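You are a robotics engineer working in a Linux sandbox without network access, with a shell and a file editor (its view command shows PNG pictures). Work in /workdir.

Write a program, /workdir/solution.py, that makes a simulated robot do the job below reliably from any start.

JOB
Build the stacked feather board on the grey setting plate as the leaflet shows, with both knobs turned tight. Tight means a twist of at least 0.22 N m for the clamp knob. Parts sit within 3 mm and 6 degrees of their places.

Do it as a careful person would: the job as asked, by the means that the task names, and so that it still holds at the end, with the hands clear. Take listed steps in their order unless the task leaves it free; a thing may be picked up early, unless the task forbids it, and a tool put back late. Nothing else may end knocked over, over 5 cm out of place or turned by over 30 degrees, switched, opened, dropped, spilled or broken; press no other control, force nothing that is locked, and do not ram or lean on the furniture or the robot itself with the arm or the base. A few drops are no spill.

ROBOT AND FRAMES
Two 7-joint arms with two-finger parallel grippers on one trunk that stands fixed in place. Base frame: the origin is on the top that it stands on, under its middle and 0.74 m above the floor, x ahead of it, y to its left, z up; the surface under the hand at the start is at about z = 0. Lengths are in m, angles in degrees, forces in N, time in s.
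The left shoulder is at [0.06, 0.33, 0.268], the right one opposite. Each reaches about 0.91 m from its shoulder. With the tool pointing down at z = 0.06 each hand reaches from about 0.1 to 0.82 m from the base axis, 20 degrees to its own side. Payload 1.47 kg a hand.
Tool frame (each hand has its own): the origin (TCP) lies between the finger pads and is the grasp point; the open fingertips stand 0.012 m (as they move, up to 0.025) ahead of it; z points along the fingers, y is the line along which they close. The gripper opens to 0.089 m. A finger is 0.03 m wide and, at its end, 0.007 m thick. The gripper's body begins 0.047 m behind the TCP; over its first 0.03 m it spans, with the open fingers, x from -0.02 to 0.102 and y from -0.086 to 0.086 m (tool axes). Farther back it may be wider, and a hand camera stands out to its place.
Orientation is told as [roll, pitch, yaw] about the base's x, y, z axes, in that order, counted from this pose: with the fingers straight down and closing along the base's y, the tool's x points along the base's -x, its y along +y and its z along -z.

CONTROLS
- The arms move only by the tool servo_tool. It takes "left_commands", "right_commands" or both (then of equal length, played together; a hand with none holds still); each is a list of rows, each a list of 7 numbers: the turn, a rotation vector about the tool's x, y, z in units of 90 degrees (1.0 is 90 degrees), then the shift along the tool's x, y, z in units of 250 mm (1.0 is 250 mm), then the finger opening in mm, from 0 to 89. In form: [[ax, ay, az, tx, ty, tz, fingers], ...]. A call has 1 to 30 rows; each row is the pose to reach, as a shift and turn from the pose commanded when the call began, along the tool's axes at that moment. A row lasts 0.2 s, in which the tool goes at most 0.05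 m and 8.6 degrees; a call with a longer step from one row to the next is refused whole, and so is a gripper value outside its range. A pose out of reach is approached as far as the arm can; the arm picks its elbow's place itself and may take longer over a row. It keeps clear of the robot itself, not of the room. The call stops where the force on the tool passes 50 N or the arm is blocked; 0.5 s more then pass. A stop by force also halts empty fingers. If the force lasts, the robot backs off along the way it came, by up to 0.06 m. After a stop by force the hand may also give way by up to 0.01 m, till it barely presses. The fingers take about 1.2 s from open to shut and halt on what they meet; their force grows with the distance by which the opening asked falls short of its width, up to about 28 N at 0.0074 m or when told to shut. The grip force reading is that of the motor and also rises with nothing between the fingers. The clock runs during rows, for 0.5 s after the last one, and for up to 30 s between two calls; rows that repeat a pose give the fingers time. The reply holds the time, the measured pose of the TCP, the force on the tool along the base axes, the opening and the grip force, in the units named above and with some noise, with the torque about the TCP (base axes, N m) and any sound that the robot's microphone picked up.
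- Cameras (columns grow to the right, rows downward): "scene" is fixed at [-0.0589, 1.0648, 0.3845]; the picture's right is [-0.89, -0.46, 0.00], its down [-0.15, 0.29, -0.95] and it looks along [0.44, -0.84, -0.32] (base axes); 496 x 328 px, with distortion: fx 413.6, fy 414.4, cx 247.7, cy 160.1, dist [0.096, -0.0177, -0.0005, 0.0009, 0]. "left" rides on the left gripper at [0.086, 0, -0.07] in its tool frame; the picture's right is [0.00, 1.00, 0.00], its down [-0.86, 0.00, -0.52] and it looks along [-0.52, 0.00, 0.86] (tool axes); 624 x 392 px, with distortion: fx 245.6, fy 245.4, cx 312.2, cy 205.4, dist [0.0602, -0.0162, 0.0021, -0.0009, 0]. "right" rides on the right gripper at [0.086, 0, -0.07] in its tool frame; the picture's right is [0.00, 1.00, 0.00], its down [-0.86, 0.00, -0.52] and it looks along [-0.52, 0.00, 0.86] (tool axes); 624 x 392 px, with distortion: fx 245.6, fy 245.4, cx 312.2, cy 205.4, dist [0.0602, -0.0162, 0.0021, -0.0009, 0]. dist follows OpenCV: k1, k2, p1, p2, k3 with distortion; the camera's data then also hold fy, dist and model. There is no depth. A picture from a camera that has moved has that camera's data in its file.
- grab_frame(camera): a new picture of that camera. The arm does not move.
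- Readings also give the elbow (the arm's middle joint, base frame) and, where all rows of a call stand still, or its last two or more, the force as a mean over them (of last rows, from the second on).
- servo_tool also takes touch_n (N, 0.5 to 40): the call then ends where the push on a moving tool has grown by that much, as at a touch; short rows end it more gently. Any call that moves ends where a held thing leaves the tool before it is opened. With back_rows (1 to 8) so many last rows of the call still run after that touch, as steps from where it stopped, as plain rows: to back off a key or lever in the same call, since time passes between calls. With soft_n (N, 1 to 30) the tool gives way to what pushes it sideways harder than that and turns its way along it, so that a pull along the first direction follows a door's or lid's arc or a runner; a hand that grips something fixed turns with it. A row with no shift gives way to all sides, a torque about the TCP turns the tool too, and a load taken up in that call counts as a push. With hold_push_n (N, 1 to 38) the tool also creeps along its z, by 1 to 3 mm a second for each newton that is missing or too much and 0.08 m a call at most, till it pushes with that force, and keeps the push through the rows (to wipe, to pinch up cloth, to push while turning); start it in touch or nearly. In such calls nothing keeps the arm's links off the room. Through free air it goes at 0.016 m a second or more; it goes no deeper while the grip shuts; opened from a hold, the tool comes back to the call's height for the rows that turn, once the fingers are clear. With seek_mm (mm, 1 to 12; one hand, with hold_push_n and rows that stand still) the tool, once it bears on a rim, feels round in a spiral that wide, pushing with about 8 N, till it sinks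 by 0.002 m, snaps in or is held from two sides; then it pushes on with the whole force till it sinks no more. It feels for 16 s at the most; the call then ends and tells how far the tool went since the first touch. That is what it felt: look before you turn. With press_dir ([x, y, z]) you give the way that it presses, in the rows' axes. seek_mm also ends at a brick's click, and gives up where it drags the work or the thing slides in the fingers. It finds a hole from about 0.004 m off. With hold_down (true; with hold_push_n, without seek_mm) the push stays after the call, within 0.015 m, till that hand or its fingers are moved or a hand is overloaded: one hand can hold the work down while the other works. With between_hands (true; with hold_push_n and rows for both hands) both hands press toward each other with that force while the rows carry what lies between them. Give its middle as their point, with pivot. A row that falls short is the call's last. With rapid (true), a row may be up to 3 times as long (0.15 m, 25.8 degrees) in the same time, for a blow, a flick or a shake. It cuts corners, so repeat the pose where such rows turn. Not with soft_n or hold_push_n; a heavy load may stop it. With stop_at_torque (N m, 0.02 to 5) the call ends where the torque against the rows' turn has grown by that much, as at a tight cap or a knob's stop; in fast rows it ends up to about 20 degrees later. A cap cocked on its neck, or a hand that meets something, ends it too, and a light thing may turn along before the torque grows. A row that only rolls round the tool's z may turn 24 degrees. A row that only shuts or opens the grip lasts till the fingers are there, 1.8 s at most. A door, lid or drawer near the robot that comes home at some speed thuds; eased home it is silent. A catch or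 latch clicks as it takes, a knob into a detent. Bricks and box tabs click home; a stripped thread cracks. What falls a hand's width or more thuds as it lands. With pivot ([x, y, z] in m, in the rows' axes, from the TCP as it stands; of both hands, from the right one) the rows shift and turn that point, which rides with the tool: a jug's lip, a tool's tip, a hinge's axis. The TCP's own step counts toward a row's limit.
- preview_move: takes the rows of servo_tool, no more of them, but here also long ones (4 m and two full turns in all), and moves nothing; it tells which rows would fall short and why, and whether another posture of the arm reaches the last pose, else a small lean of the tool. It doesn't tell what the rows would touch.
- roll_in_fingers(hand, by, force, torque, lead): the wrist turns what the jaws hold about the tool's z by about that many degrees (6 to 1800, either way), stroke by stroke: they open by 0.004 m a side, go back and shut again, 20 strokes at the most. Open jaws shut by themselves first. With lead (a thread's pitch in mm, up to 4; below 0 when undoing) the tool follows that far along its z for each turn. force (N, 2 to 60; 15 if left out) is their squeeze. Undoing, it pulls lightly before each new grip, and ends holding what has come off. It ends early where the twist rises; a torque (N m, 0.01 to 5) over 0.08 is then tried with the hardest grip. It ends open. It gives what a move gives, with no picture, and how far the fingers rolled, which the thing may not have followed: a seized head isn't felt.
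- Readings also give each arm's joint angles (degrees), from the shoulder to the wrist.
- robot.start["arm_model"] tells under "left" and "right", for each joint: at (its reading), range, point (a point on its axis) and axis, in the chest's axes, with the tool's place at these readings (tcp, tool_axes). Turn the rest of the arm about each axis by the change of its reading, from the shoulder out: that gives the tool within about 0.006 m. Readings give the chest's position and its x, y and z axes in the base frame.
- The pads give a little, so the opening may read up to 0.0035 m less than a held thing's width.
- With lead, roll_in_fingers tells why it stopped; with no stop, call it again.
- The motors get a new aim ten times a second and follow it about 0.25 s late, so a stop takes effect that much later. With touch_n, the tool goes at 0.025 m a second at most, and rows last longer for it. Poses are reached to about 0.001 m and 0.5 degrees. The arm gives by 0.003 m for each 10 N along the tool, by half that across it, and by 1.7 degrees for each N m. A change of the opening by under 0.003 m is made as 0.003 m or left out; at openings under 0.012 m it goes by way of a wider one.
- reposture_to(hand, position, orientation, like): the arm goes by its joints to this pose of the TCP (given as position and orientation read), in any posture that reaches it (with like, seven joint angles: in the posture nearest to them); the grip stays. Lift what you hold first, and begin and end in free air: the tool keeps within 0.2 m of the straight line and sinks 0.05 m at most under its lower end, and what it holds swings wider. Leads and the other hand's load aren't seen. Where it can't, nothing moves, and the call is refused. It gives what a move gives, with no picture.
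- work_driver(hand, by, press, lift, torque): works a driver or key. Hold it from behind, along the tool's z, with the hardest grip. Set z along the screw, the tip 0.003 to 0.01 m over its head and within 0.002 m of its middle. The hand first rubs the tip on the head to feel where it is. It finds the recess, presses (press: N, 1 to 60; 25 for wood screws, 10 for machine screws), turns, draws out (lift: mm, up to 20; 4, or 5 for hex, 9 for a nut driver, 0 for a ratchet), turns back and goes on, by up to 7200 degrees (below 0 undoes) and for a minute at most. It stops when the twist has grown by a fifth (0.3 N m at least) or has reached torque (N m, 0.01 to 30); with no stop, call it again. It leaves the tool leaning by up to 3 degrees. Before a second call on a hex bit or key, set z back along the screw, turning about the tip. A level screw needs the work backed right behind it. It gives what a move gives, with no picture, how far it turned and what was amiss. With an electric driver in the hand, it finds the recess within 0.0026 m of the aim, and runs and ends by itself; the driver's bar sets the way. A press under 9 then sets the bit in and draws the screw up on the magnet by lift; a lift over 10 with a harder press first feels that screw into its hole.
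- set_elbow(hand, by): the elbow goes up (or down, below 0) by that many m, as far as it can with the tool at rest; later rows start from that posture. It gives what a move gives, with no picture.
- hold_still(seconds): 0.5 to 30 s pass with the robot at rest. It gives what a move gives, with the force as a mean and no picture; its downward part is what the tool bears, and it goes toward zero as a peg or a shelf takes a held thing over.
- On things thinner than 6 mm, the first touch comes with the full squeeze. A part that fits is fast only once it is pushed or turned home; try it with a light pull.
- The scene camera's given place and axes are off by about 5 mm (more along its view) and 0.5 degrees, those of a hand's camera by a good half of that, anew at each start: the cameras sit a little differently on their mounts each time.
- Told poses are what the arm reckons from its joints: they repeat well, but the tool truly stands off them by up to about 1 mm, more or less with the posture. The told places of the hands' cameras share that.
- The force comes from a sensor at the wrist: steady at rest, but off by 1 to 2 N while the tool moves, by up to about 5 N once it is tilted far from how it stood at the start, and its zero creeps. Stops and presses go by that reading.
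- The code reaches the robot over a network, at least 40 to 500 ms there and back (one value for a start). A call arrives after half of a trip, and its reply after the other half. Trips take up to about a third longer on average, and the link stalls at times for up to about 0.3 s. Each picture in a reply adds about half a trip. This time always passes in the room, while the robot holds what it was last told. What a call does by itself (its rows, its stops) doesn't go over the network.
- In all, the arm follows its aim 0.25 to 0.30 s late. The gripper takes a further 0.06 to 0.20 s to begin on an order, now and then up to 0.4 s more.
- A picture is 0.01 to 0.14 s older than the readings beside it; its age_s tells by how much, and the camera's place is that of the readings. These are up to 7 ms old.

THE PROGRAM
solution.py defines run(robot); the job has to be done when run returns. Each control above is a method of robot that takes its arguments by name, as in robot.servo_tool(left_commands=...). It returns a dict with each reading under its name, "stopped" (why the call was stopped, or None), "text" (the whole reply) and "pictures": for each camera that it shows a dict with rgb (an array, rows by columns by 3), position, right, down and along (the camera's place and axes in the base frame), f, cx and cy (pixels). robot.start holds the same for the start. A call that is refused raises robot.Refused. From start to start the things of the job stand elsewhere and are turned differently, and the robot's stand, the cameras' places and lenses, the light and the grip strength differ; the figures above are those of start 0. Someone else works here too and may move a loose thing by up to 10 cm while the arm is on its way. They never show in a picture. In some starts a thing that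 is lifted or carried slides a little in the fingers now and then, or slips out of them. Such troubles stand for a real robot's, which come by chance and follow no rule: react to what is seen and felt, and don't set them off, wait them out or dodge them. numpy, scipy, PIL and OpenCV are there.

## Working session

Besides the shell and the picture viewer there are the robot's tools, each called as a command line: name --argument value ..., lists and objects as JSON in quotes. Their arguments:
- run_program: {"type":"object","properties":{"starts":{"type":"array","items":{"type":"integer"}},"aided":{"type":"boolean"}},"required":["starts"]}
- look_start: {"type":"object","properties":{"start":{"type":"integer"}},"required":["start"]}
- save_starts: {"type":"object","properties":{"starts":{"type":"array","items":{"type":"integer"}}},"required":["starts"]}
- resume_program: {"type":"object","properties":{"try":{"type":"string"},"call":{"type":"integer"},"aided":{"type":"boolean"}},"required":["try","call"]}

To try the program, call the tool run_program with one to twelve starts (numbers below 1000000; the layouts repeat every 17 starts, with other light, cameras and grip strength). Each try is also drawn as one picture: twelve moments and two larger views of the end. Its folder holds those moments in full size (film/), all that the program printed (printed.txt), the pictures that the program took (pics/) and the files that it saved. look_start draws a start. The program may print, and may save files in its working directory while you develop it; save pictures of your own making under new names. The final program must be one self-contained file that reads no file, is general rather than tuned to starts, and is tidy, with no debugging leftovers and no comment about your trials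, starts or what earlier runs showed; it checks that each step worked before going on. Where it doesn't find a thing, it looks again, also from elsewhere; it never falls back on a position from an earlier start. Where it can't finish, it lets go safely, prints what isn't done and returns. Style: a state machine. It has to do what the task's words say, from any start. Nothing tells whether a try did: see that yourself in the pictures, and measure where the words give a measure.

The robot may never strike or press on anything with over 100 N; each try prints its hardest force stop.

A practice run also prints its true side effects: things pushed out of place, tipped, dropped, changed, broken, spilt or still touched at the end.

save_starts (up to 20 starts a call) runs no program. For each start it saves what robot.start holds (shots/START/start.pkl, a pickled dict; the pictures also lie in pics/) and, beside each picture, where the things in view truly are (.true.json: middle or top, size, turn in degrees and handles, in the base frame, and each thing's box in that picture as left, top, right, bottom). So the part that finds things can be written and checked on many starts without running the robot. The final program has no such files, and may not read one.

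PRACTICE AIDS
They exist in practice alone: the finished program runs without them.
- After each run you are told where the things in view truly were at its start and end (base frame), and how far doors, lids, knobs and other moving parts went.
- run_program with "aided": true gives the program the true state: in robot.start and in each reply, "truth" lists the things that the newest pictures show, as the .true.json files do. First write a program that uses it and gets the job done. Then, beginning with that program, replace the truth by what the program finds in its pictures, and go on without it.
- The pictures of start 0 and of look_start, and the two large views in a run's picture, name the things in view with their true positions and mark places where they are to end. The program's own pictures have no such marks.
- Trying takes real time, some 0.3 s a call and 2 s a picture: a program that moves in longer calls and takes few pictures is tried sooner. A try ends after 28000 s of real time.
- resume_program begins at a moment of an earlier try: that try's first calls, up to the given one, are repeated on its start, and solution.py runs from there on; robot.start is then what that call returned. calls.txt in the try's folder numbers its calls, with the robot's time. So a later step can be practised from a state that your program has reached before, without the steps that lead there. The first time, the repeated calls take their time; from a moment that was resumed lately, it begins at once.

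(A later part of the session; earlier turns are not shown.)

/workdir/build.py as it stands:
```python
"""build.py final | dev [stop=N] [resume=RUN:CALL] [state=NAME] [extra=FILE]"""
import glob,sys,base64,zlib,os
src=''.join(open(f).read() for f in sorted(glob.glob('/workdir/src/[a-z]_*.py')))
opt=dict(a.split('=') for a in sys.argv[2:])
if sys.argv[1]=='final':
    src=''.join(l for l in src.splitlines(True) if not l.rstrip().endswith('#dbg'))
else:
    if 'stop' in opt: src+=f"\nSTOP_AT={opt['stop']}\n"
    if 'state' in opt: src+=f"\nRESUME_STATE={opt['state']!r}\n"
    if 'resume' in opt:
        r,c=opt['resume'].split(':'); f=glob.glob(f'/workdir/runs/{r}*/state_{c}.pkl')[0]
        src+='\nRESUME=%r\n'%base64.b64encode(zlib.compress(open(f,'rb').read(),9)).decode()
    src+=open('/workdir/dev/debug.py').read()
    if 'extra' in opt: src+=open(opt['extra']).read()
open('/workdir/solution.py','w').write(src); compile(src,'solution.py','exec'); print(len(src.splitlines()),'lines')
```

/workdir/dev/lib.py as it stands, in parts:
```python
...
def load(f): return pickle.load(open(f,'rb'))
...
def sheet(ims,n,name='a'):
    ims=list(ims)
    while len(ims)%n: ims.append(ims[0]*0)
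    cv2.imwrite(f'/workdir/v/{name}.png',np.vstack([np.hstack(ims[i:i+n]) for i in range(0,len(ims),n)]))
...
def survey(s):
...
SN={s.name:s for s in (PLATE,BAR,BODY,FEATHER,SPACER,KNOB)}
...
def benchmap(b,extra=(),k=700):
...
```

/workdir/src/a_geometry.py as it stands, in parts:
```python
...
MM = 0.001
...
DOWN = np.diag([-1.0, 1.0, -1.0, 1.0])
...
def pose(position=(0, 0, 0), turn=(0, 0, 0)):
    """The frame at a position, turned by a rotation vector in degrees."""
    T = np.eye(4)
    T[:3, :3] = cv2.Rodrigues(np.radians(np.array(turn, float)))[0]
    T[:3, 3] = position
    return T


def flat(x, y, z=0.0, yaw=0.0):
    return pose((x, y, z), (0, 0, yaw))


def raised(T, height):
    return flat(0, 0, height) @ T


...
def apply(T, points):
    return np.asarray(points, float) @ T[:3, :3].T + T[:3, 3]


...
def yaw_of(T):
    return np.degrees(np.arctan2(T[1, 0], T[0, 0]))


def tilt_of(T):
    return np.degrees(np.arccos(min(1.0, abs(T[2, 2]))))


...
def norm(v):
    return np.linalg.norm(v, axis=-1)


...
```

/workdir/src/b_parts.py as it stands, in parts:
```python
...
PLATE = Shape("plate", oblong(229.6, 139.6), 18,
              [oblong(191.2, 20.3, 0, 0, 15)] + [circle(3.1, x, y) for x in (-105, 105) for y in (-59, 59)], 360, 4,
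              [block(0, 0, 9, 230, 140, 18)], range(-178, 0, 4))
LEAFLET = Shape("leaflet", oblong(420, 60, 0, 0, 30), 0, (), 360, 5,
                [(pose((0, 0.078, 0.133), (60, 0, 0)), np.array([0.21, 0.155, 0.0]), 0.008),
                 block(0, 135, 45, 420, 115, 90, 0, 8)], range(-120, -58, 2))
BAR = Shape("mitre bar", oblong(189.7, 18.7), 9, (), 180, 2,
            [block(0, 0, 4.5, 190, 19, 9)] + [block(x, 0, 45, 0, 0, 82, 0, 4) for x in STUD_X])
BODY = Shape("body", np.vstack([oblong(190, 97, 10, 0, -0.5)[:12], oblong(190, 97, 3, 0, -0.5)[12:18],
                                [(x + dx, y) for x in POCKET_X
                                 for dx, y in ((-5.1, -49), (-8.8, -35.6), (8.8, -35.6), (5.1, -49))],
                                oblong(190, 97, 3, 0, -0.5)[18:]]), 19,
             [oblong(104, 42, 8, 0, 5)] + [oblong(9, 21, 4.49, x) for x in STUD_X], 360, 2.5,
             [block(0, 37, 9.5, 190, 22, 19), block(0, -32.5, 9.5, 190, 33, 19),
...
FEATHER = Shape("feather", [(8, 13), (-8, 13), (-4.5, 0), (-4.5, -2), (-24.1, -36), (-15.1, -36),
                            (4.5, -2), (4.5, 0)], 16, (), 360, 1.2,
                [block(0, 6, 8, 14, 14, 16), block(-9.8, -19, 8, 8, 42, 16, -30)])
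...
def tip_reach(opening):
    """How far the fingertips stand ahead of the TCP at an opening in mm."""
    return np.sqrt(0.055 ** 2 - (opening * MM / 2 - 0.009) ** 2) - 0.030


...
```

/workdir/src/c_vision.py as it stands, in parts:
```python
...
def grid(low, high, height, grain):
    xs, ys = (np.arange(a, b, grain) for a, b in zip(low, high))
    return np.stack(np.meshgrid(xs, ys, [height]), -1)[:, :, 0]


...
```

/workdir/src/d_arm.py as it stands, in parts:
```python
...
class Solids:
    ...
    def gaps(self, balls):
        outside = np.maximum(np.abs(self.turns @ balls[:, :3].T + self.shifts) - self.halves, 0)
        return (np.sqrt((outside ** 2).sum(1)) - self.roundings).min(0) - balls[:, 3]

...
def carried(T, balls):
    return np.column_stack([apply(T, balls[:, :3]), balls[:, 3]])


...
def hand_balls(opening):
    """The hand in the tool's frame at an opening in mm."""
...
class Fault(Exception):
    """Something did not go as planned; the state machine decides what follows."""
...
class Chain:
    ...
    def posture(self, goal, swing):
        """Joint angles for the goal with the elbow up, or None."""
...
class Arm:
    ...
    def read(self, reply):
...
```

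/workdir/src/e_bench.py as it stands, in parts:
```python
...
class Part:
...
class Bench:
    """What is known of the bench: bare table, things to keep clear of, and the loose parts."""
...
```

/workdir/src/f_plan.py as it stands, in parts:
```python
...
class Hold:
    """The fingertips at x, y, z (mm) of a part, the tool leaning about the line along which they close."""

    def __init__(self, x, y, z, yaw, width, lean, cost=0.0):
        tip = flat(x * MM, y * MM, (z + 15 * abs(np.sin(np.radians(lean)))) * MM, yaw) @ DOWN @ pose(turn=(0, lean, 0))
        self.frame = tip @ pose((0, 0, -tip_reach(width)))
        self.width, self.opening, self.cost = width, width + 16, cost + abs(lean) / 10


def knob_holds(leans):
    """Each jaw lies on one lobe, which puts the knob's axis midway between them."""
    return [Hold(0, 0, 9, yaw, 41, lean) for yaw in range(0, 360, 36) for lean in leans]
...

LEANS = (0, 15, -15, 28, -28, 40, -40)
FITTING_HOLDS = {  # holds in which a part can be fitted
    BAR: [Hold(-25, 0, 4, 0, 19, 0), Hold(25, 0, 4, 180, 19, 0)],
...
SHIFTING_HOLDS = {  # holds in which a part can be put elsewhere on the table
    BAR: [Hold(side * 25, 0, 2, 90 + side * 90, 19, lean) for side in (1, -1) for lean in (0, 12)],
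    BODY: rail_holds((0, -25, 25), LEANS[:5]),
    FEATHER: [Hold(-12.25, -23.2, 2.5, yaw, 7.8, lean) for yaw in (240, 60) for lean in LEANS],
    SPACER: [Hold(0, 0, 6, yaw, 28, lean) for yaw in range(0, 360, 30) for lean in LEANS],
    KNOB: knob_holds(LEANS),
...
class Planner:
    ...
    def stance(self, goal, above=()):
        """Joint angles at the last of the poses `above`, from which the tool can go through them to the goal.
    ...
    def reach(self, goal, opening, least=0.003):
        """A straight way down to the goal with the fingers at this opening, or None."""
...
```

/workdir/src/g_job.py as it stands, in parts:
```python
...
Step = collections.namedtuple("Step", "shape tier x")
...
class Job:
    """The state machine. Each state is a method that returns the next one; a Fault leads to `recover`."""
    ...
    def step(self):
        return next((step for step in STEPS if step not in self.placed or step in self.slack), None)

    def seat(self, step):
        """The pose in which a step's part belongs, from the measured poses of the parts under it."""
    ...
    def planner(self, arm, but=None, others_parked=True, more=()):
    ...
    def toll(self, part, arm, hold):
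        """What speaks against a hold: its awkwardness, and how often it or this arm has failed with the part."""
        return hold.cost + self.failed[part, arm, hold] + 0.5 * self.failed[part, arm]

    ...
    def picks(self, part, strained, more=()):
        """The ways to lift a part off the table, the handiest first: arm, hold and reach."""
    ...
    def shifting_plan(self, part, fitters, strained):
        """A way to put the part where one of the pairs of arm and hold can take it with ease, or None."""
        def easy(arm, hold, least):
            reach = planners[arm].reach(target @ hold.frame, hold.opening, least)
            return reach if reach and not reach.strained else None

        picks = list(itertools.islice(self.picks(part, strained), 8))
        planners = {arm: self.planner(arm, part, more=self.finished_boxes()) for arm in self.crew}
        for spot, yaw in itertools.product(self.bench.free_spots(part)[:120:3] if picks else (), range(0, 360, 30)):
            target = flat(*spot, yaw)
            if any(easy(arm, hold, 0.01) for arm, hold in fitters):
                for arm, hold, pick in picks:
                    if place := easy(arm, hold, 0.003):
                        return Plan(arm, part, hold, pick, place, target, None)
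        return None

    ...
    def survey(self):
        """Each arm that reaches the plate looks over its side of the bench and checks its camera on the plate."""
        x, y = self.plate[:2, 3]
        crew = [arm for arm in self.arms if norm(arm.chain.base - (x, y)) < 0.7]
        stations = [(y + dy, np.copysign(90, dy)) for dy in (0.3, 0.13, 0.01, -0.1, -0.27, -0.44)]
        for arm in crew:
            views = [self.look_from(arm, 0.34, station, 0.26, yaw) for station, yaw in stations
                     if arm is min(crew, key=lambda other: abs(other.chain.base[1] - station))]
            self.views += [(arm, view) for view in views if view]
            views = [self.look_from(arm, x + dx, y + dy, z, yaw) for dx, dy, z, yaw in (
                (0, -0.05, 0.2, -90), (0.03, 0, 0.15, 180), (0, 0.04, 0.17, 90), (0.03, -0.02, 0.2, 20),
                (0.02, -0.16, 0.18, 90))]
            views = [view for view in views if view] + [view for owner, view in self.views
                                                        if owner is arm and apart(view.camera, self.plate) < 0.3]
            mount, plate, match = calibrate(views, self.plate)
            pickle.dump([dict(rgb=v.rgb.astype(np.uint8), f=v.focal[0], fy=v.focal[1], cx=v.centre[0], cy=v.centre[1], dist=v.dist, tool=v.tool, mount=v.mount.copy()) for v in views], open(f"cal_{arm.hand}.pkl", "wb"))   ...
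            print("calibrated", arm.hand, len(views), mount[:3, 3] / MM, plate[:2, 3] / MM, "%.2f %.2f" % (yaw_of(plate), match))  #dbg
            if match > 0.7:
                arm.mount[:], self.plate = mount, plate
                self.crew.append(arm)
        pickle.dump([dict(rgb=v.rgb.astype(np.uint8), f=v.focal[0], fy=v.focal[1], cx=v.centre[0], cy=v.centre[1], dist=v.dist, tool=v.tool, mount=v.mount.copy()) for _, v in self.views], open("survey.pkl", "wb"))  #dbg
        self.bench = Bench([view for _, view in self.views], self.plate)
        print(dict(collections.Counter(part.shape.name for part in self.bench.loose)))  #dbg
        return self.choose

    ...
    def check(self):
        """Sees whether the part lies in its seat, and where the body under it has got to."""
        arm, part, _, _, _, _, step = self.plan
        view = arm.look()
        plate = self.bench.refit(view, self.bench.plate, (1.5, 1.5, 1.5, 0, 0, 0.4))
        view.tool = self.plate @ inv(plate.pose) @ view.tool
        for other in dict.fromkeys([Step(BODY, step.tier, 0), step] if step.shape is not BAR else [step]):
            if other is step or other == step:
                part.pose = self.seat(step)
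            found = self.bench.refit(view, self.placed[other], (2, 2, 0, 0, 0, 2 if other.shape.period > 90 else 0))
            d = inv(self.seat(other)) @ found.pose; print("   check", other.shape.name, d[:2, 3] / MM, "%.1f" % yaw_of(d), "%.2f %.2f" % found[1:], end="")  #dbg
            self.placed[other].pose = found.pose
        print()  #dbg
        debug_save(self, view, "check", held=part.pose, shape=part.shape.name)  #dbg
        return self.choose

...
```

```bash
cd /workdir/dev && cat > why.py <<'E'
from lib import *
def debug_state(*a): pass
def mkjob(s):
    d,arms,truth=survey(s); b=load(f'bench{s}.pkl')
    class R(Fake): Refused=KeyError
    j=Job(R(d['start'])); j.plate=b['plate']; j.bench=B=Bench.__new__(Bench)
    B.plate=Part(PLATE,j.plate); B.cells=grid((0,-0.9),(0.85,1.1),0,LEAFLET.grain); B.bare=b['bare']; B.fixtures=b['fixtures']; B.loose=[Part(SN[n],T) for n,T in b['loose']]; B.built=[]
    j.crew=[a for a in j.arms if norm(a.chain.base-j.plate[:2,3])<0.7]
    return j
if __name__=='__main__':
  ims=[]
  for s,xy in ((1,(0.606,0.042)),(9,(0.11,0.425)),(10,(0.134,0.255)),(12,(0.593,-0.048))):
    j=mkjob(s); part=min(j.bench.loose,key=lambda p:norm(p.pose[:2,3]-xy))
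    print(s,part.pose[:2,3],yaw_of(part.pose),[a.hand for a in j.crew],j.plate[:2,3])
    for arm in j.arms:
        pl=j.planner(arm,part)
        for h in SHIFTING_HOLDS[FEATHER]:
            goal=part.pose@h.frame; hb=carried(goal,hand_balls(h.opening))
            g1=pl.room.gaps(hb); g2=pl.room_and_foot.gaps(hb)
            above=[raised(goal,sh*0.15) for sh in (0.25,0.5,0.75,1)]
            post=[sw for sw in (0,15,-15,30,-30,45,-45) if arm.chain.posture(goal,sw) is not None]
            st=pl.stance(goal,above)
            if post or arm in j.crew: print('  ',arm.hand,'yaw %4.0f lean %2.0f z'%(yaw_of(goal@DOWN),tilt_of(goal)),goal[:2,2].round(2),'room %.0f (ball %d) foot %.0f'%(g1.min()*1e3,g1.argmin(),g2.min()*1e3),post,st[0] is not None)
    im=benchmap(j.bench,[xy,j.arms[0].chain.base,j.arms[1].chain.base],k=450); ims.append(im)
  sheet(ims,2)
E
OMP_NUM_THREADS=1 python why.py
```

```text
1 [0.606 0.042] 130.0970156270922 ['left', 'right'] [0.335 0.27 ]
   left yaw   10 lean  0 z [0. 0.] room -12 (ball 25) foot -12 [0, 15, -15, 30, -30, -45] True
   left yaw   10 lean 15 z [-0.25 -0.05] room -16 (ball 25) foot -16 [0, 15, -15, 30, -30, 45, -45] False
   left yaw   10 lean 15 z [0.25 0.05] room -5 (ball 25) foot -5 [0, 15, -15, 30, -30, -45] True
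   left yaw   10 lean 28 z [-0.46 -0.08] room -19 (ball 25) foot -19 [] False
   left yaw   10 lean 28 z [0.46 0.08] room -4 (ball 25) foot -4 [0, 15, -15, 30, -30, -45] True
   left yaw   10 lean 40 z [-0.63 -0.11] room -38 (ball 0) foot -38 [] False
   left yaw   10 lean 40 z [0.63 0.11] room -1 (ball 25) foot -1 [0, 15, -15, 30, -30, 45, -45] True
   left yaw -170 lean  0 z [0. 0.] room -12 (ball 48) foot -12 [0, 15, -15, 30, -30, 45, -45] True
   left yaw -170 lean 15 z [0.25 0.05] room -5 (ball 48) foot -5 [0, 15, -15, 30, -30, 45, -45] True
   left yaw -170 lean 15 z [-0.25 -0.05] room -20 (ball 1) foot -20 [0, 15, -15, 30, -30, 45, -45] False
   left yaw -170 lean 28 z [0.46 0.08] room -4 (ball 48) foot -4 [0, 15, -15, 30, -30, 45, -45] True
   left yaw -170 lean 28 z [-0.46 -0.08] room -20 (ball 1) foot -20 [] False
   left yaw -170 lean 40 z [0.63 0.11] room -1 (ball 48) foot -1 [0, 15, -15, 30, -30, 45, -45] True
   left yaw -170 lean 40 z [-0.63 -0.11] room -38 (ball 0) foot -38 [] False
   right yaw   10 lean  0 z [0. 0.] room -12 (ball 25) foot -12 [0, 15, -15, 30, 45] True
   right yaw   10 lean 15 z [-0.25 -0.05] room -16 (ball 25) foot -16 [] False
   right yaw   10 lean 15 z [0.25 0.05] room -5 (ball 25) foot -5 [0, 15, -15, 30, 45] True
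   right yaw   10 lean 28 z [-0.46 -0.08] room -19 (ball 25) foot -19 [] False
   right yaw   10 lean 28 z [0.46 0.08] room -4 (ball 25) foot -4 [0, 15, -15, 30, 45] True
   right yaw   10 lean 40 z [-0.63 -0.11] room -38 (ball 0) foot -38 [] False
   right yaw   10 lean 40 z [0.63 0.11] room -1 (ball 25) foot -1 [0, 15, -15, 30, 45, -45] True
   right yaw -170 lean  0 z [0. 0.] room -12 (ball 48) foot -12 [0, 15, -15, 30, -30, 45, -45] True
   right yaw -170 lean 15 z [0.25 0.05] room -5 (ball 48) foot -5 [0, 15, -15, 30, -30, 45, -45] True
   right yaw -170 lean 15 z [-0.25 -0.05] room -20 (ball 1) foot -20 [] False
   right yaw -170 lean 28 z [0.46 0.08] room -4 (ball 48) foot -4 [0, 15, -15, 30, -30, 45, -45] True
   right yaw -170 lean 28 z [-0.46 -0.08] room -20 (ball 1) foot -20 [] False
   right yaw -170 lean 40 z [0.63 0.11] room -1 (ball 48) foot -1 [0, 15, -15, 30, -30, 45, -45] True
   right yaw -170 lean 40 z [-0.63 -0.11] room -38 (ball 0) foot -38 [] False
9 [0.11  0.425] -43.81973730509312 ['left'] [0.335 0.57 ]
   left yaw -164 lean  0 z [0. 0.] room 84 (ball 1) foot -39 [] False
   left yaw -164 lean 15 z [0.25 0.07] room 117 (ball 25) foot -56 [] False
   left yaw -164 lean 15 z [-0.25 -0.07] room 54 (ball 1) foot -18 [] False
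   left yaw -164 lean 28 z [0.45 0.13] room 113 (ball 25) foot -59 [] False
   left yaw -164 lean 28 z [-0.45 -0.13] room 27 (ball 1) foot -6 [] False
   left yaw -164 lean 40 z [0.62 0.18] room 106 (ball 25) foot -61 [] False
   left yaw -164 lean 40 z [-0.62 -0.18] room 1 (ball 1) foot -4 [0, 15, -15, 30, -30, 45, -45] True
   left yaw   16 lean  0 z [0. 0.] room 110 (ball 48) foot -39 [] False
   left yaw   16 lean 15 z [-0.25 -0.07] room 98 (ball 4) foot -18 [] False
   left yaw   16 lean 15 z [0.25 0.07] room 117 (ball 48) foot -56 [] False
   left yaw   16 lean 28 z [-0.45 -0.13] room 73 (ball 4) foot -16 [] False
   left yaw   16 lean 28 z [0.45 0.13] room 113 (ball 48) foot -59 [] False
   left yaw   16 lean 40 z [-0.62 -0.18] room 48 (ball 4) foot -4 [15, 30, -30, 45, -45] True
   left yaw   16 lean 40 z [0.62 0.18] room 106 (ball 48) foot -61 [] False
   right yaw -164 lean 28 z [0.45 0.13] room -102 (ball 25) foot -102 [0, 15, -15, 30, -30, 45, -45] False
   right yaw -164 lean 40 z [0.62 0.18] room -104 (ball 25) foot -104 [0, 15, -15, 30, -30, 45, -45] False
   right yaw   16 lean 28 z [0.45 0.13] room -102 (ball 48) foot -102 [0, 15, -15, 30, -30, 45, -45] False
   right yaw   16 lean 40 z [0.62 0.18] room -104 (ball 48) foot -104 [0, 15, -15, 30, -30, 45, -45] False
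10 [0.134 0.255] 178.53794321998024 ['left'] [0.335 0.57 ]
   left yaw   59 lean  0 z [0. 0.] room 95 (ball 48) foot -36 [] False
   left yaw   59 lean 15 z [-0.14 -0.22] room 93 (ball 47) foot -32 [] False
   left yaw   59 lean 15 z [0.14 0.22] room 86 (ball 48) foot -33 [] False
   left yaw   59 lean 28 z [-0.25 -0.4 ] room 72 (ball 4) foot -25 [] False
   left yaw   59 lean 28 z [0.25 0.4 ] room 79 (ball 48) foot -26 [] False
   left yaw   59 lean 40 z [-0.34 -0.55] room 50 (ball 4) foot -17 [45] False
   left yaw   59 lean 40 z [0.34 0.55] room 73 (ball 48) foot -18 [-15, -30, -45] True
   left yaw -121 lean  0 z [0. 0.] room 83 (ball 1) foot -36 [] False
   left yaw -121 lean 15 z [0.14 0.22] room 86 (ball 25) foot -33 [] False
   left yaw -121 lean 15 z [-0.14 -0.22] room 56 (ball 1) foot -32 [] False
   left yaw -121 lean 28 z [0.25 0.4 ] room 79 (ball 25) foot -26 [] False
   left yaw -121 lean 28 z [-0.25 -0.4 ] room 33 (ball 1) foot -25 [] False
   left yaw -121 lean 40 z [0.34 0.55] room 73 (ball 25) foot -18 [-45] False
   left yaw -121 lean 40 z [-0.34 -0.55] room 14 (ball 1) foot -17 [15, 30, 45] True
   right yaw   59 lean  0 z [0. 0.] room -79 (ball 25) foot -79 [0, 15, 30, 45] False
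   right yaw   59 lean 15 z [-0.14 -0.22] room -75 (ball 25) foot -75 [0, 15, 30, 45] False
   right yaw   59 lean 15 z [0.14 0.22] room -76 (ball 25) foot -76 [0, 15, -15, 30, 45] False
   right yaw   59 lean 28 z [0.25 0.4 ] room -69 (ball 25) foot -69 [0, 15, -15, 30, 45, -45] False
   right yaw   59 lean 40 z [0.34 0.55] room -61 (ball 25) foot -61 [0, 15, 30, -30, 45, -45] True
   right yaw -121 lean  0 z [0. 0.] room -79 (ball 48) foot -79 [0, 15, -15, 30, -30, 45, -45] False
   right yaw -121 lean 15 z [0.14 0.22] room -76 (ball 48) foot -76 [0, 15, -15, 30, -30, 45, -45] False
   right yaw -121 lean 15 z [-0.14 -0.22] room -75 (ball 48) foot -75 [0, 15, -15, 30, -30, 45, -45] False
   right yaw -121 lean 28 z [0.25 0.4 ] room -69 (ball 48) foot -69 [0, 15, -15, 30, -30, 45, -45] False
   right yaw -121 lean 40 z [0.34 0.55] room -61 (ball 48) foot -61 [0, 15, -15, 30, -30, 45, -45] True
12 [ 0.593 -0.048] 103.69113235404419 ['left', 'right'] [0.285 0.22 ]
   left yaw  -16 lean  0 z [0. 0.] room -1 (ball 25) foot -1 [0, -15, -30, -45] True
   left yaw  -16 lean 15 z [-0.25  0.07] room -20 (ball 4) foot -20 [] False
   left yaw  -16 lean 15 z [ 0.25 -0.07] room -7 (ball 27) foot -7 [0, -15, -30, -45] True
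   left yaw  -16 lean 28 z [-0.45  0.13] room -42 (ball 0) foot -42 [] False
   left yaw  -16 lean 28 z [ 0.45 -0.13] room -14 (ball 27) foot -14 [0, 15, -15, -30, 45, -45] True
   left yaw  -16 lean 40 z [-0.62  0.18] room -42 (ball 0) foot -42 [] False
   left yaw  -16 lean 40 z [ 0.62 -0.18] room -14 (ball 25) foot -14 [0, -15, 30, -30, 45, -45] True
   left yaw  164 lean  0 z [0. 0.] room -20 (ball 1) foot -20 [0, 15, -15, 30, -30, 45, -45] True
   left yaw  164 lean 15 z [ 0.25 -0.07] room -8 (ball 1) foot -8 [0, 15, -15, 30, -30, 45, -45] True
   left yaw  164 lean 15 z [-0.25  0.07] room -20 (ball 1) foot -20 [] False
   left yaw  164 lean 28 z [ 0.45 -0.13] room -14 (ball 50) foot -14 [0, 15, -15, 30, -30, 45, -45] True
   left yaw  164 lean 28 z [-0.45  0.13] room -42 (ball 0) foot -42 [] False
   left yaw  164 lean 40 z [ 0.62 -0.18] room -14 (ball 48) foot -14 [0, -15, 30, -30, 45, -45] True
   left yaw  164 lean 40 z [-0.62  0.18] room -42 (ball 0) foot -42 [] False
   right yaw  -16 lean  0 z [0. 0.] room -1 (ball 25) foot -1 [0, 15, -15, 30, -30, 45, -45] True
   right yaw  -16 lean 15 z [-0.25  0.07] room -20 (ball 4) foot -20 [0, 15, -15, 30, -30, 45, -45] False
   right yaw  -16 lean 15 z [ 0.25 -0.07] room -7 (ball 27) foot -7 [0, 15, -15, 30, -30, 45, -45] True
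   right yaw  -16 lean 28 z [-0.45  0.13] room -42 (ball 0) foot -42 [] False
   right yaw  -16 lean 28 z [ 0.45 -0.13] room -14 (ball 27) foot -14 [0, 15, -15, 30, -30, 45, -45] True
   right yaw  -16 lean 40 z [-0.62  0.18] room -42 (ball 0) foot -42 [] False
   right yaw  -16 lean 40 z [ 0.62 -0.18] room -14 (ball 25) foot -14 [0, 15, -15, 30, -30, 45, -45] True
   right yaw  164 lean  0 z [0. 0.] room -20 (ball 1) foot -20 [0, 15, -15, 30, -30, 45, -45] True
   right yaw  164 lean 15 z [ 0.25 -0.07] room -8 (ball 1) foot -8 [0, 15, -15, 30, -30, 45, -45] True
   right yaw  164 lean 15 z [-0.25  0.07] room -20 (ball 1) foot -20 [0, 15, -15, 30, -30, 45, -45] False
   right yaw  164 lean 28 z [ 0.45 -0.13] room -14 (ball 50) foot -14 [0, 15, -15, 30, -30, 45, -45] True
   right yaw  164 lean 28 z [-0.45  0.13] room -42 (ball 0) foot -42 [] False
   right yaw  164 lean 40 z [ 0.62 -0.18] room -14 (ball 48) foot -14 [0, 15, -15, 30, -30, 45, -45] True
   right yaw  164 lean 40 z [-0.62  0.18] room -42 (ball 0) foot -42 [] False
```

View /workdir/v/a.png

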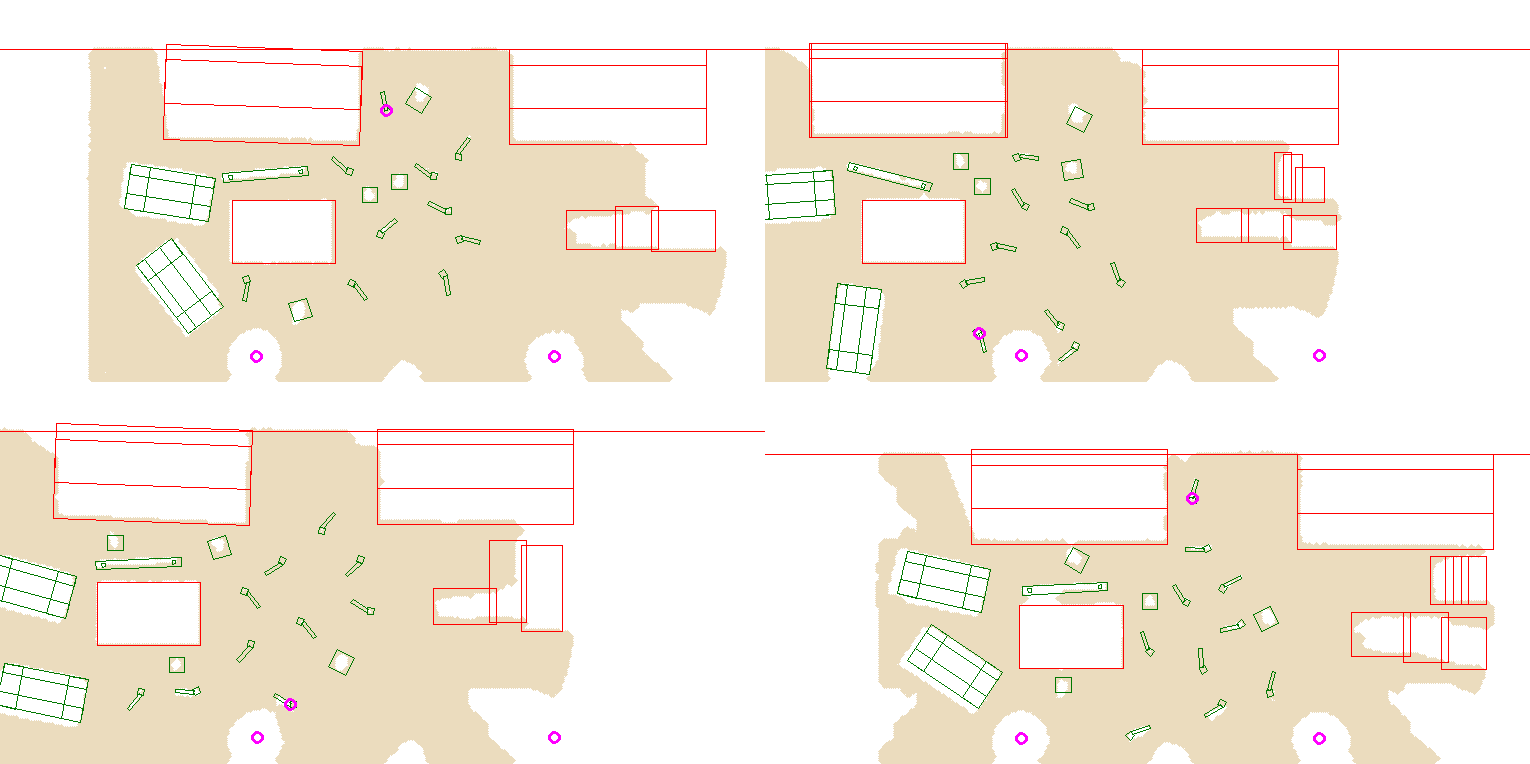

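```bash
cd /workdir/dev && cat > why2.py <<'E'
from why import *
for s,xy in ((1,(0.606,0.042)),(9,(0.11,0.425)),(9,(0.08,0.21)),(10,(0.134,0.255)),(12,(0.593,-0.048))):
    j=mkjob(s); part=min(j.bench.loose,key=lambda p:norm(p.pose[:2,3]-xy))
    print(s,part.pose[:2,3],yaw_of(part.pose),[a.hand for a in j.crew],j.plate[:2,3])
    res=[]
    for arm in j.crew:
        pl=j.planner(arm,part)
        for name,(x,y,y0,w) in dict(tail=(-12.25,-23.2,240,7.8),head=(0,11,270,16)).items():
          for off in (0,20,-20,35,-35,50,-50) if name=='tail' else (0,15,-15):
            for yaw in (0,180):
              for lean in LEANS+(50,-50):
                h=Hold(x,y,2.5,y0+yaw+off,w,lean); op=round(w+12+(30*np.tan(np.radians(abs(off))) if name=='tail' else 0))
                r=pl.reach(part.pose@h.frame,op,0.0)
                if r: res.append((round(r.gap*1000),arm.hand,name,off,yaw,lean,bool(r.strained),r.joints.round()))
    res.sort(key=lambda r:(r[6],-r[0]))
    print(len(res)); [print('   ',r) for r in res[:9]]
E
OMP_NUM_THREADS=1 python why2.py
```

```text
1 [0.606 0.042] 130.0970156270922 ['left', 'right'] [0.335 0.27 ]
90
    (26, 'left', 'head', -15, 180, 50, False, array([ 40.,  21.,   3., 111., -69.,  51., 116.]))
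    (26, 'right', 'head', -15, 180, 50, False, array([ 55.,  22., -13., 126.,  35., -18., -18.]))
    (25, 'left', 'head', -15, 180, 40, False, array([ 35.,  20.,   5., 109., -56.,  47., 103.]))
    (25, 'right', 'head', -15, 180, 40, False, array([ 24.,  19.,   7., 117., -55.,   6.,  58.]))
    (24, 'left', 'head', -15, 0, -28, False, array([ 32.,  21.,   5., 105., -38.,  47., -94.]))
    (24, 'left', 'head', -15, 180, 28, False, array([ 32.,  21.,   5., 105., -38.,  47.,  86.]))
    (24, 'right', 'head', -15, 0, -28, False, array([  21.,   21.,   14.,  111.,  -24.,   23., -152.]))
    (24, 'right', 'head', -15, 180, 28, False, array([ 21.,  21.,  14., 111., -24.,  23.,  28.]))
    (23, 'left', 'tail', 50, 0, -28, False, array([ 36.,  38.,   1.,  75., -30.,  73., -72.]))
9 [0.11  0.425] -43.81973730509312 ['left'] [0.335 0.57 ]
17
    (33, 'left', 'head', 15, 0, -28, False, array([-61., -42.,  -0., 161.,   0.,  89.,   0.]))
    (29, 'left', 'head', 0, 0, -28, False, array([-53., -43.,   0., 161.,  -3.,  89.,  -6.]))
    (25, 'left', 'head', -15, 0, -28, False, array([-46., -45.,   0., 162.,  -6.,  90., -13.]))
    (23, 'left', 'head', 0, 180, 40, False, array([-104.,  -42.,   49.,  154.,   13.,   95.,  149.]))
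    (23, 'left', 'head', 15, 180, 40, False, array([-114.,  -41.,   50.,  153.,   16.,   97.,  154.]))
    (23, 'left', 'head', -15, 180, 40, False, array([-94., -43.,  48., 156.,  10.,  93., 144.]))
    (17, 'left', 'head', 0, 0, -40, False, array([-52., -27.,   0., 154.,  -4.,  93.,  -5.]))
    (17, 'left', 'head', 15, 0, -40, False, array([-61., -27.,  -0., 154.,   0.,  93.,   0.]))
    (11, 'left', 'head', -15, 0, -40, False, array([-44., -29.,   1., 156.,  -7.,  93., -10.]))
9 [0.077 0.213] -112.09090867915361 ['left'] [0.335 0.57 ]
29
    (20, 'left', 'head', -15, 180, 40, False, array([ 104.,  -44.,  -48.,  156.,   -8.,   91., -140.]))
    (19, 'left', 'head', -15, 0, -28, False, array([ 58., -45.,  -0., 163.,   9.,  89.,  18.]))
    (16, 'left', 'tail', -35, 0, -40, False, array([ 88., -32.,  -0., 158.,   1.,  94.,   1.]))
    (15, 'left', 'head', 0, 0, -40, False, array([ 46., -34.,  -1., 159.,  14.,  92.,  19.]))
    (15, 'left', 'head', 0, 180, 40, False, array([  91.,  -47.,  -45.,  160.,   -5.,   90., -135.]))
    (11, 'left', 'head', 15, 0, -40, False, array([ 37., -39.,  -2., 163.,  17.,  92.,  24.]))
    (11, 'left', 'head', 15, 180, 40, False, array([  37.,  -39.,   -2.,  163.,   17.,   92., -156.]))
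    (10, 'left', 'head', 15, 180, 50, False, array([  83.,  -41.,  -51.,  159.,    1.,   90., -136.]))
    (9, 'left', 'tail', -20, 0, -40, False, array([ 79., -33.,  -0., 158.,   4.,  94.,   5.]))
10 [0.134 0.255] 178.53794321998024 ['left'] [0.335 0.57 ]
31
    (21, 'left', 'head', 15, 0, -28, False, array([ 63., -46.,   0., 163.,  -6.,  90., -12.]))
    (19, 'left', 'head', 0, 180, 40, False, array([ 28., -46.,  46., 158.,   8.,  92., 140.]))
    (19, 'left', 'head', 15, 180, 40, False, array([ 16., -44.,  48., 156.,  11.,  94., 145.]))
    (19, 'left', 'head', -15, 180, 50, False, array([ 34., -39.,  53., 157.,   2.,  93., 141.]))
    (18, 'left', 'head', -15, 180, 40, False, array([ 42., -48.,  42., 161.,   4.,  91., 136.]))
    (17, 'left', 'head', 0, 0, -40, False, array([ 74., -32.,   1., 158., -10.,  93., -14.]))
    (17, 'left', 'head', 15, 0, -40, False, array([ 65., -30.,   1., 156.,  -7.,  93.,  -9.]))
    (17, 'left', 'head', -15, 0, -40, False, array([ 84., -36.,   1., 161., -13.,  93., -18.]))
    (5, 'left', 'tail', 50, 180, 50, False, array([  4., -38.,  54., 155.,   5.,  96., 145.]))
12 [ 0.593 -0.048] 103.69113235404419 ['left', 'right'] [0.285 0.22 ]
52
    (30, 'left', 'head', 15, 180, 50, False, array([ 50.,  32.,   3.,  94., -61.,  62., 115.]))
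    (30, 'right', 'head', 15, 180, 50, False, array([ 27.,  12.,   0., 141.,  -2., -24.,   1.]))
    (28, 'left', 'tail', 50, 180, 50, False, array([ 49.,  40.,   2.,  81., -58.,  67., 112.]))
    (28, 'right', 'tail', 50, 180, 50, False, array([ 10.,  18.,   9., 133., -28., -21.,  15.]))
    (27, 'left', 'head', 15, 180, 40, False, array([ 46.,  31.,   3.,  92., -50.,  58., 105.]))
    (27, 'right', 'head', 15, 180, 40, False, array([ 25.,  10.,   3., 136.,  -3.,  -5.,   1.]))
    (23, 'left', 'tail', 50, 180, 40, False, array([ 45.,  39.,   3.,  80., -47.,  64., 103.]))
    (23, 'right', 'tail', 50, 180, 40, False, array([-12.,  18.,  33., 127., -31.,  -1.,  14.]))
    (18, 'left', 'head', 15, 0, -28, False, array([ 42.,  31.,   3.,  89., -35.,  57., -88.]))
```

```bash
cd /workdir && python - <<'E'
import re
p='src/f_plan.py'; s=open(p).read()
s=s.replace('''    """The fingertips at x, y, z (mm) of a part, the tool leaning about the line along which they close."""

    def __init__(self, x, y, z, yaw, width, lean, cost=0.0):
        tip = flat(x * MM, y * MM, (z + 15 * abs(np.sin(np.radians(lean)))) * MM, yaw) @ DOWN @ pose(turn=(0, lean, 0))
        self.frame = tip @ pose((0, 0, -tip_reach(width)))
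        self.width, self.opening, self.cost = width, width + 16, cost + abs(lean) / 10
''','''    """The fingertips at x, y, z (mm) of a part, the tool leaning about the line along which they close.

    z is the height of the tips' lower corners; `by_corner` puts these over x, y, not the tips' middles."""

    def __init__(self, x, y, z, yaw, width, lean, cost=0.0, by_corner=False, spare=16):
        tip = flat(x * MM, y * MM, z * MM, yaw) @ DOWN @ pose(turn=(0, lean, 0))
        corner = tip[:3, 0] * -0.015 * np.sign(lean)
        self.frame = pose(-corner * (by_corner, by_corner, 1)) @ tip @ pose((0, 0, -tip_reach(width)))
        self.width, self.opening, self.cost = width, width + spare, cost + abs(lean) / 10
''')
s=s.replace('''LEANS = (0, 15, -15, 28, -28, 40, -40)
''','''def feather_holds(leans):
    """By the tail, by the head, and aslant over the tail, which swings into line as the jaws shut."""
    return [hold for turn, lean in itertools.product((0, 180), leans) for hold in (
        Hold(-12.25, -23.2, 2.5, 60 + turn, 7.8, lean), Hold(0, 12.4, 2.5, 75 + turn, 15.7, lean, 1, by_corner=True),
        *[Hold(-10.3, -19.8, 2.5, 60 + turn + skew, 7.8, lean, 5, spare=34) for skew in (35, -35)])]


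LEANS = (0, 15, -15, 28, -28, 40, -40, 50, -50)
''')
s=s.replace('''    FEATHER: [Hold(-12.25, -23.2, 2.5, yaw, 7.8, lean) for yaw in (240, 60) for lean in LEANS],
''','''    FEATHER: feather_holds(LEANS),
''')
open(p,'w').write(s)
E
cd dev && cat > why3.py <<'E'
from why import *
from multiprocessing import Pool
for h in (Hold(0,0,2.5,0,7.8,28),Hold(0,0,2.5,0,7.8,-28,by_corner=True)):
    print(apply(h.frame,[(sx*0.015,0,tip_reach(7.8)) for sx in (1,-1)])*1000)
def one(a):
    kind,k=a; rng=np.random.default_rng(k)
    j=J[kind]; j.bench.loose=[]
    if kind=='col':
        b=rng.uniform(-100,100); r=rng.uniform(0.095,0.115); c=j.arms[0].chain.base+r*np.array([np.cos(np.radians(b)),np.sin(np.radians(b))])
    else: c=np.array([rng.uniform(0.52,0.65),rng.uniform(0.035,0.05)])
    yaw=rng.uniform(0,360); part=Part(FEATHER,flat(*c,0,yaw)@flat(0.008,0.0115)); j.bench.loose=[part]
    out=[]
    for st in (False,True):
        p=next(j.picks(part,st),None)
        if p: return kind,('tail' if p[1].opening<25 else 'head' if p[1].width>10 else 'skew')+'!'*st,None
    return kind,'none',(c.round(3),round(yaw))
J={'col':mkjob(9),'leaf':mkjob(1)}
with Pool(2) as p: R=p.map(one,[(k,i) for k in J for i in range(80)])
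print(collections.Counter(r[:2] for r in R)); [print(r) for r in R if r[2]]
E
time OMP_NUM_THREADS=1 python why3.py; time OMP_NUM_THREADS=1 python testplan.py -v
```

```text
[[-13.244   0.     16.584]
 [ 13.244   0.      2.5  ]]
[[-0.     0.     2.5  ]
 [26.488  0.    16.584]]
Counter({('leaf', 'tail'): 50, ('col', 'tail'): 40, ('col', 'head'): 31, ('leaf', 'head'): 23, ('leaf', 'skew'): 7, ('col', 'skew'): 5, ('col', 'none'): 4})
('col', 'none', (array([0.16 , 0.327]), 24))
('col', 'none', (array([0.075, 0.425]), 98))
('col', 'none', (array([0.153, 0.301]), 185))
('col', 'none', (array([0.096, 0.418]), 83))
0 y0.22 rlrrrrllrlrrrLlLllr 5 1
   shift feather [ 0.049 -0.086] -> [0.48 0.1 ] lean 28 gap 21
   shift feather [ 0.123 -0.212] -> [0.48 0.1 ] lean 28 gap 5
1 y0.27 LllrrrlllllrrrlLllLl 5 1
   shift feather [0.224 0.351] -> [0.26 0.06] lean 15 gap 8
   shift feather [0.606 0.042] -> [0.48 0.06] lean 0 gap 5
   shift knob [0.162 0.234] -> [0.3 0.1] lean 28 gap 36
2 y0.37 LlllllllllLlllLlLlLlll 4 1
   shift feather [0.356 0.227] -> [0.48 0.44] lean 0 gap 11
   shift body [0.144 0.501] -> [0.28 0.62] lean 15 gap 43
   shift feather [0.221 0.215] -> [0.48 0.46] lean 40 gap 10
   shift feather [ 0.532 -0.086] -> [0.42 0.16] lean 0 gap 19
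   shift feather [0.082 0.184] -> [0.48 0.46] lean 40 gap 34
3 y0.17 rlrrrrrrrLlrrrLrLlll 5 1
   shift body [0.225 0.403] -> [0.3  0.54] lean 15 gap 26
   shift feather [ 0.24  -0.305] -> [ 0.28 -0.02] lean 0 gap 26
   shift feather [0.18  0.229] -> [ 0.28 -0.02] lean 28 gap 10
4 y0.12 llrrrrrrrRlrl'l'lLrrr 5 1
   shift body [0.201 0.284] -> [0.28 0.44] lean 15 gap 6
   shift feather [ 0.113 -0.161] -> [ 0.28 -0.06] lean 0 gap 9
5 y0.47 lllllllllllLlLlLlLlll 4 1
   shift feather [0.211 0.373] -> [0.32 0.26] lean 28 gap 28
   shift feather [0.452 0.129] -> [0.4  0.28] lean 0 gap 36
   shift feather [0.114 0.207] -> [0.26 0.26] lean 40 gap 17
   shift feather [0.127 0.453] -> [0.32 0.66] lean 28 gap 37
6 y0.22 LllrrrrrrLlLllllllll 7 1
   shift feather [0.182 0.294] -> [0.5  0.48] lean 28 gap 22
   shift spacer [ 0.091 -0.032] -> [0.34 0.04] lean 15 gap 15
   shift body [0.16  0.486] -> [ 0.26 -0.28] lean 15 gap 43
7 y0.12 llrrrrrrllrrrrrrRr 5 1
   shift knob [ 0.14  -0.243] -> [ 0.3  -0.04] lean 40 gap 10
8 y-0.03 llllllllrrrrrlRrrRr 8 3
   shift feather [ 0.175 -0.43 ] -> [ 0.3  -0.22] lean 40 gap 17
   shift knob [ 0.191 -0.337] -> [ 0.3 -0.2] lean 28 gap 26
9 y0.57 lllllllllllLlLlLlLlll 3 1
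   shift feather [0.223 0.455] -> [0.3  0.38] lean 28 gap 16
   shift feather [0.077 0.213] -> [0.28 0.38] lean 40 gap 16
   shift feather [0.129 0.25 ] -> [0.28 0.38] lean 40 gap 7
   shift feather [0.11  0.425] -> [0.28 0.38] lean 40 gap 15
10 y0.57 llllllllllllLlLlLlll 3 1
   shift feather [0.263 0.344] -> [0.3  0.38] lean 15 gap 39
   shift feather [0.162 0.469] -> [0.28 0.38] lean 15 gap 38
   shift feather [0.134 0.255] -> [0.28 0.38] lean 40 gap 11
11 y0.07 rrrrrrrrRrlrLrRrLrRrrr 5 1
   shift spacer [ 0.101 -0.23 ] -> [ 0.3  -0.08] lean 28 gap 16
   shift feather [ 0.199 -0.254] -> [ 0.3  -0.12] lean 15 gap 4
   shift feather [ 0.25  -0.409] -> [ 0.32 -0.12] lean 15 gap 28
   shift feather [0.101 0.006] -> [ 0.28 -0.12] lean 0 gap 24
   shift feather [ 0.562 -0.367] -> [ 0.34 -0.12] lean 0 gap 33
12 y0.22 LllrrrrrrlllllLlLlll 5 1
   shift spacer [0.177 0.238] -> [0.32 0.38] lean 28 gap 15
   shift feather [ 0.593 -0.048] -> [0.42 0.08] lean 28 gap 5
   shift feather [ 0.165 -0.22 ] -> [0.26 0.  ] lean 15 gap 13
13 y0.22 Lllrrrrrrrl!lllrRrrr 7 1
   shift feather [0.194 0.2  ] -> [0.4  0.38] lean 28 gap 4
   shift feather [ 0.166 -0.211] -> [0.26 0.04] lean 40 gap 17
14 y0.27 llrrrrrlllrl'LlLlLlll 5 1
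   shift feather [0.078 0.204] -> [0.26 0.08] lean 28 gap 21
   shift feather [0.18  0.241] -> [0.26 0.08] lean 28 gap 37
   shift feather [ 0.16  -0.174] -> [0.26 0.08] lean 0 gap 29
15 y0.22 rlrrrrllLllrrrrlll 4 1
   shift spacer [0.181 0.292] -> [0.3  0.38] lean 28 gap 14
16 y0.27 llrrrllllll'llLlLlll 4 0
   shift feather [0.188 0.37 ] -> [0.46 0.42] lean 50 gap 6
   shift feather [0.197 0.239] -> [0.46 0.42] lean 28 gap 16
real	0m2.791s
user	0m4.421s
sys	0m0.156s

real	0m43.070s
user	1m23.749s
sys	0m0.489s
```

```bash
cd /workdir && python - <<'E'
p='src/g_job.py'; s=open(p).read()
s=s.replace('''        picks = list(itertools.islice(self.picks(part, strained), 8))
''','''        picks = sorted(itertools.islice(self.picks(part, strained), 8),
                       key=lambda way: self.toll(part, *way[:2]) + 3 * max(0, 1 - way[2].gap / 0.012))
''')
s=s.replace('''        for other in dict.fromkeys([Step(BODY, step.tier, 0), step] if step.shape is not BAR else [step]):
            if other is step or other == step:
                part.pose = self.seat(step)
''','''        for other in dict.fromkeys([Step(BODY, step.tier, 0), step] if step.shape is not BAR else [step]):
            if other == step:
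                part.pose = self.seat(step)
''')
s=s.replace('''        self.bench = Bench([view for _, view in self.views], self.plate)
''','''        if not self.crew:
            raise Fault("the setting plate cannot be measured")
        self.bench = Bench([view for _, view in self.views], self.plate)
''')
open(p,'w').write(s)
E
grep -h "check" runs/025*/log.txt | sed 's/  */ /g' | head -60; python build.py dev
```

```text
 check mitre bar [ 0.2 -0.08 0. ] [0. 0. 0.04] 0.93 1.00
 check body [-0.09 -0.29 0. ] [ 0. 0. -0.18] 0.85 1.00
 check body [ 0.4 -0.51 0. ] [ 0. 0. -0.19] 0.58 0.99
 check feather [ 0.03 -0.01 0. ] [0. 0. 0.08] 0.68 1.00
 check body [ 0.25 -0.48 0. ] [ 0. 0. -0.25] 0.64 0.99
 check feather [-0.26 0.27 0. ] [0. 0. 0.13] 0.68 1.00
 check body [ 0.22 -0.6 0. ] [ 0. 0. -0.22] 0.70 0.98
 check feather [-0.09 0.33 0. ] [0. 0. 0.02] 0.68 0.99
 check body [-0.07 -0.84 0. ] [ 0. 0. -0.27] 0.71 0.98
 check feather [0.02 0.48 0. ] [0. 0. 0.09] 0.66 1.00
 check body [-0.09 -0.75 0. ] [ 0. 0. -0.29] 0.69 0.96
 check feather [-0.08 0.56 0. ] [0. 0. 0.11] 0.68 1.00
 check body [ 0.43 -0.89 0. ] [ 0. 0. -0.23] 0.61 0.99
 check spacer [-0.32 0.02 0. ] [0. 0. 0.] 0.54 0.97
 check body [ 0.29 -0.49 0. ] [ 0. 0. -0.24] 0.55 1.00
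 check body [-0.2 -0.67 0. ] [ 0. 0. -0.14] 0.54 0.95
 check spacer [0.12 0.78 0. ] [0. 0. 0.] 0.51 1.00
 check body [ 0.04 -0.18 0. ] [ 0. 0. -0.09] 0.81 0.99
 check body [-0.07 -0.29 0. ] [ 0. 0. -0.43] 0.56 0.84
 check feather [-0.06 -0.17 0. ] [0. 0. 0.63] 0.68 0.98
 check body [-0.33 0.04 0. ] [ 0. 0. -0.74] 0.61 0.86
 check feather [0.11 0.06 0. ] [0. 0. 0.53] 0.68 1.00
 check body [-0.59 -0.02 0. ] [ 0. 0. -0.68] 0.63 0.83
 check feather [0.26 0.66 0. ] [ 0. 0. -0.28] 0.68 0.97
 check body [-0.82 0.31 0. ] [ 0. 0. -0.54] 0.69 0.89
 check feather [0.22 0.78 0. ] [0. 0. 0.14] 0.67 0.71
 check body [-1.4 -0.06 0. ] [ 0. 0. -0.97] 0.69 0.92
 check feather [0.28 0.88 0. ] [0. 0. 1.12] 0.66 0.72
 check body [-0. -0.18 0. ] [0. 0. 0.28] 0.56 0.94
 check mitre bar [0.61 0.04 0. ] [0. 0. 0.04] 0.93 1.00
 check body [-0.21 0.31 0. ] [0. 0. 0.] 0.85 1.00
 check body [-0.01 0.3 0. ] [ 0. 0. -0.01] 0.57 1.00
 check feather [-0.04 -0.1 0. ] [0. 0. 0.37] 0.68 1.00
 check body [-0.2 0.78 0. ] [ 0. 0. -0.11] 0.63 1.00
 check feather [0.31 0.92 0. ] [0. 0. 0.8] 0.65 1.00
 check body [-0.18 0.94 0. ] [0. 0. 0.08] 0.68 0.97
 check feather [0.1 0.54 0. ] [0. 0. 0.03] 0.68 0.95
 check body [-0.27 0.9 0. ] [0. 0. 0.13] 0.69 0.99
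 check feather [0.05 0.2 0. ] [ 0. 0. -0.1] 0.68 1.00
 check body [-0.24 0.64 0. ] [ 0. 0. -0.02] 0.69 0.92
 check feather [-0.3 0.94 0. ] [0. 0. 0.16] 0.65 1.00
 check body [0.07 0.66 0. ] [ 0. 0. -0.06] 0.57 0.99
 check spacer [-0.13 -0.11 0. ] [ 0. 0. -0.] 0.52 1.00
 check body [-0.39 0.84 0. ] [0. 0. 0.04] 0.59 0.96
 check spacer [0.06 0.51 0. ] [ 0. 0. -0.] 0.55 1.00
 check body [-0.04 0.42 0. ] [ 0. 0. -0.04] 0.81 0.98
 check body [ 0.74 -1.09 0. ] [ 0. 0. -0.19] 0.54 0.76
 check feather [-0.22 0.46 0. ] [0. 0. 0.64] 0.68 1.00
 check body [0.63 0.02 0. ] [ 0. 0. -0.77] 0.49 0.38
 check feather [0.42 1.67 0. ] [0. 0. 1.07] 0.65 1.00
 check body [ 0.68 -0.87 0. ] [ 0. 0. -0.12] 0.65 0.80
 check feather [-0.25 0.49 0. ] [0. 0. 0.06] 0.68 0.98
 check body [ 0.88 -0.92 0. ] [ 0. 0. -0.03] 0.68 0.66
 check feather [-0.22 0.92 0. ] [ 0. 0. -0.03] 0.66 0.99
 check body [ 1.36 -1.25 0. ] [ 0. 0. -0.3] 0.68 0.75
 check feather [-0.38 0.66 0. ] [0. 0. 0.13] 0.66 1.00
 check body [0.48 0. 0. ] [0. 0. 0.06] 0.57 0.79
 check mitre bar [-0.38 0.11 0. ] [ 0. 0. -0.01] 0.93 1.00
 check body [ 0.87 -0.43 0. ] [0. 0. 0.04] 0.86 1.00
 check body [ 0.86 -0.31 0. ] [ 0. 0. -0.21] 0.59 1.00
1594 lines
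```

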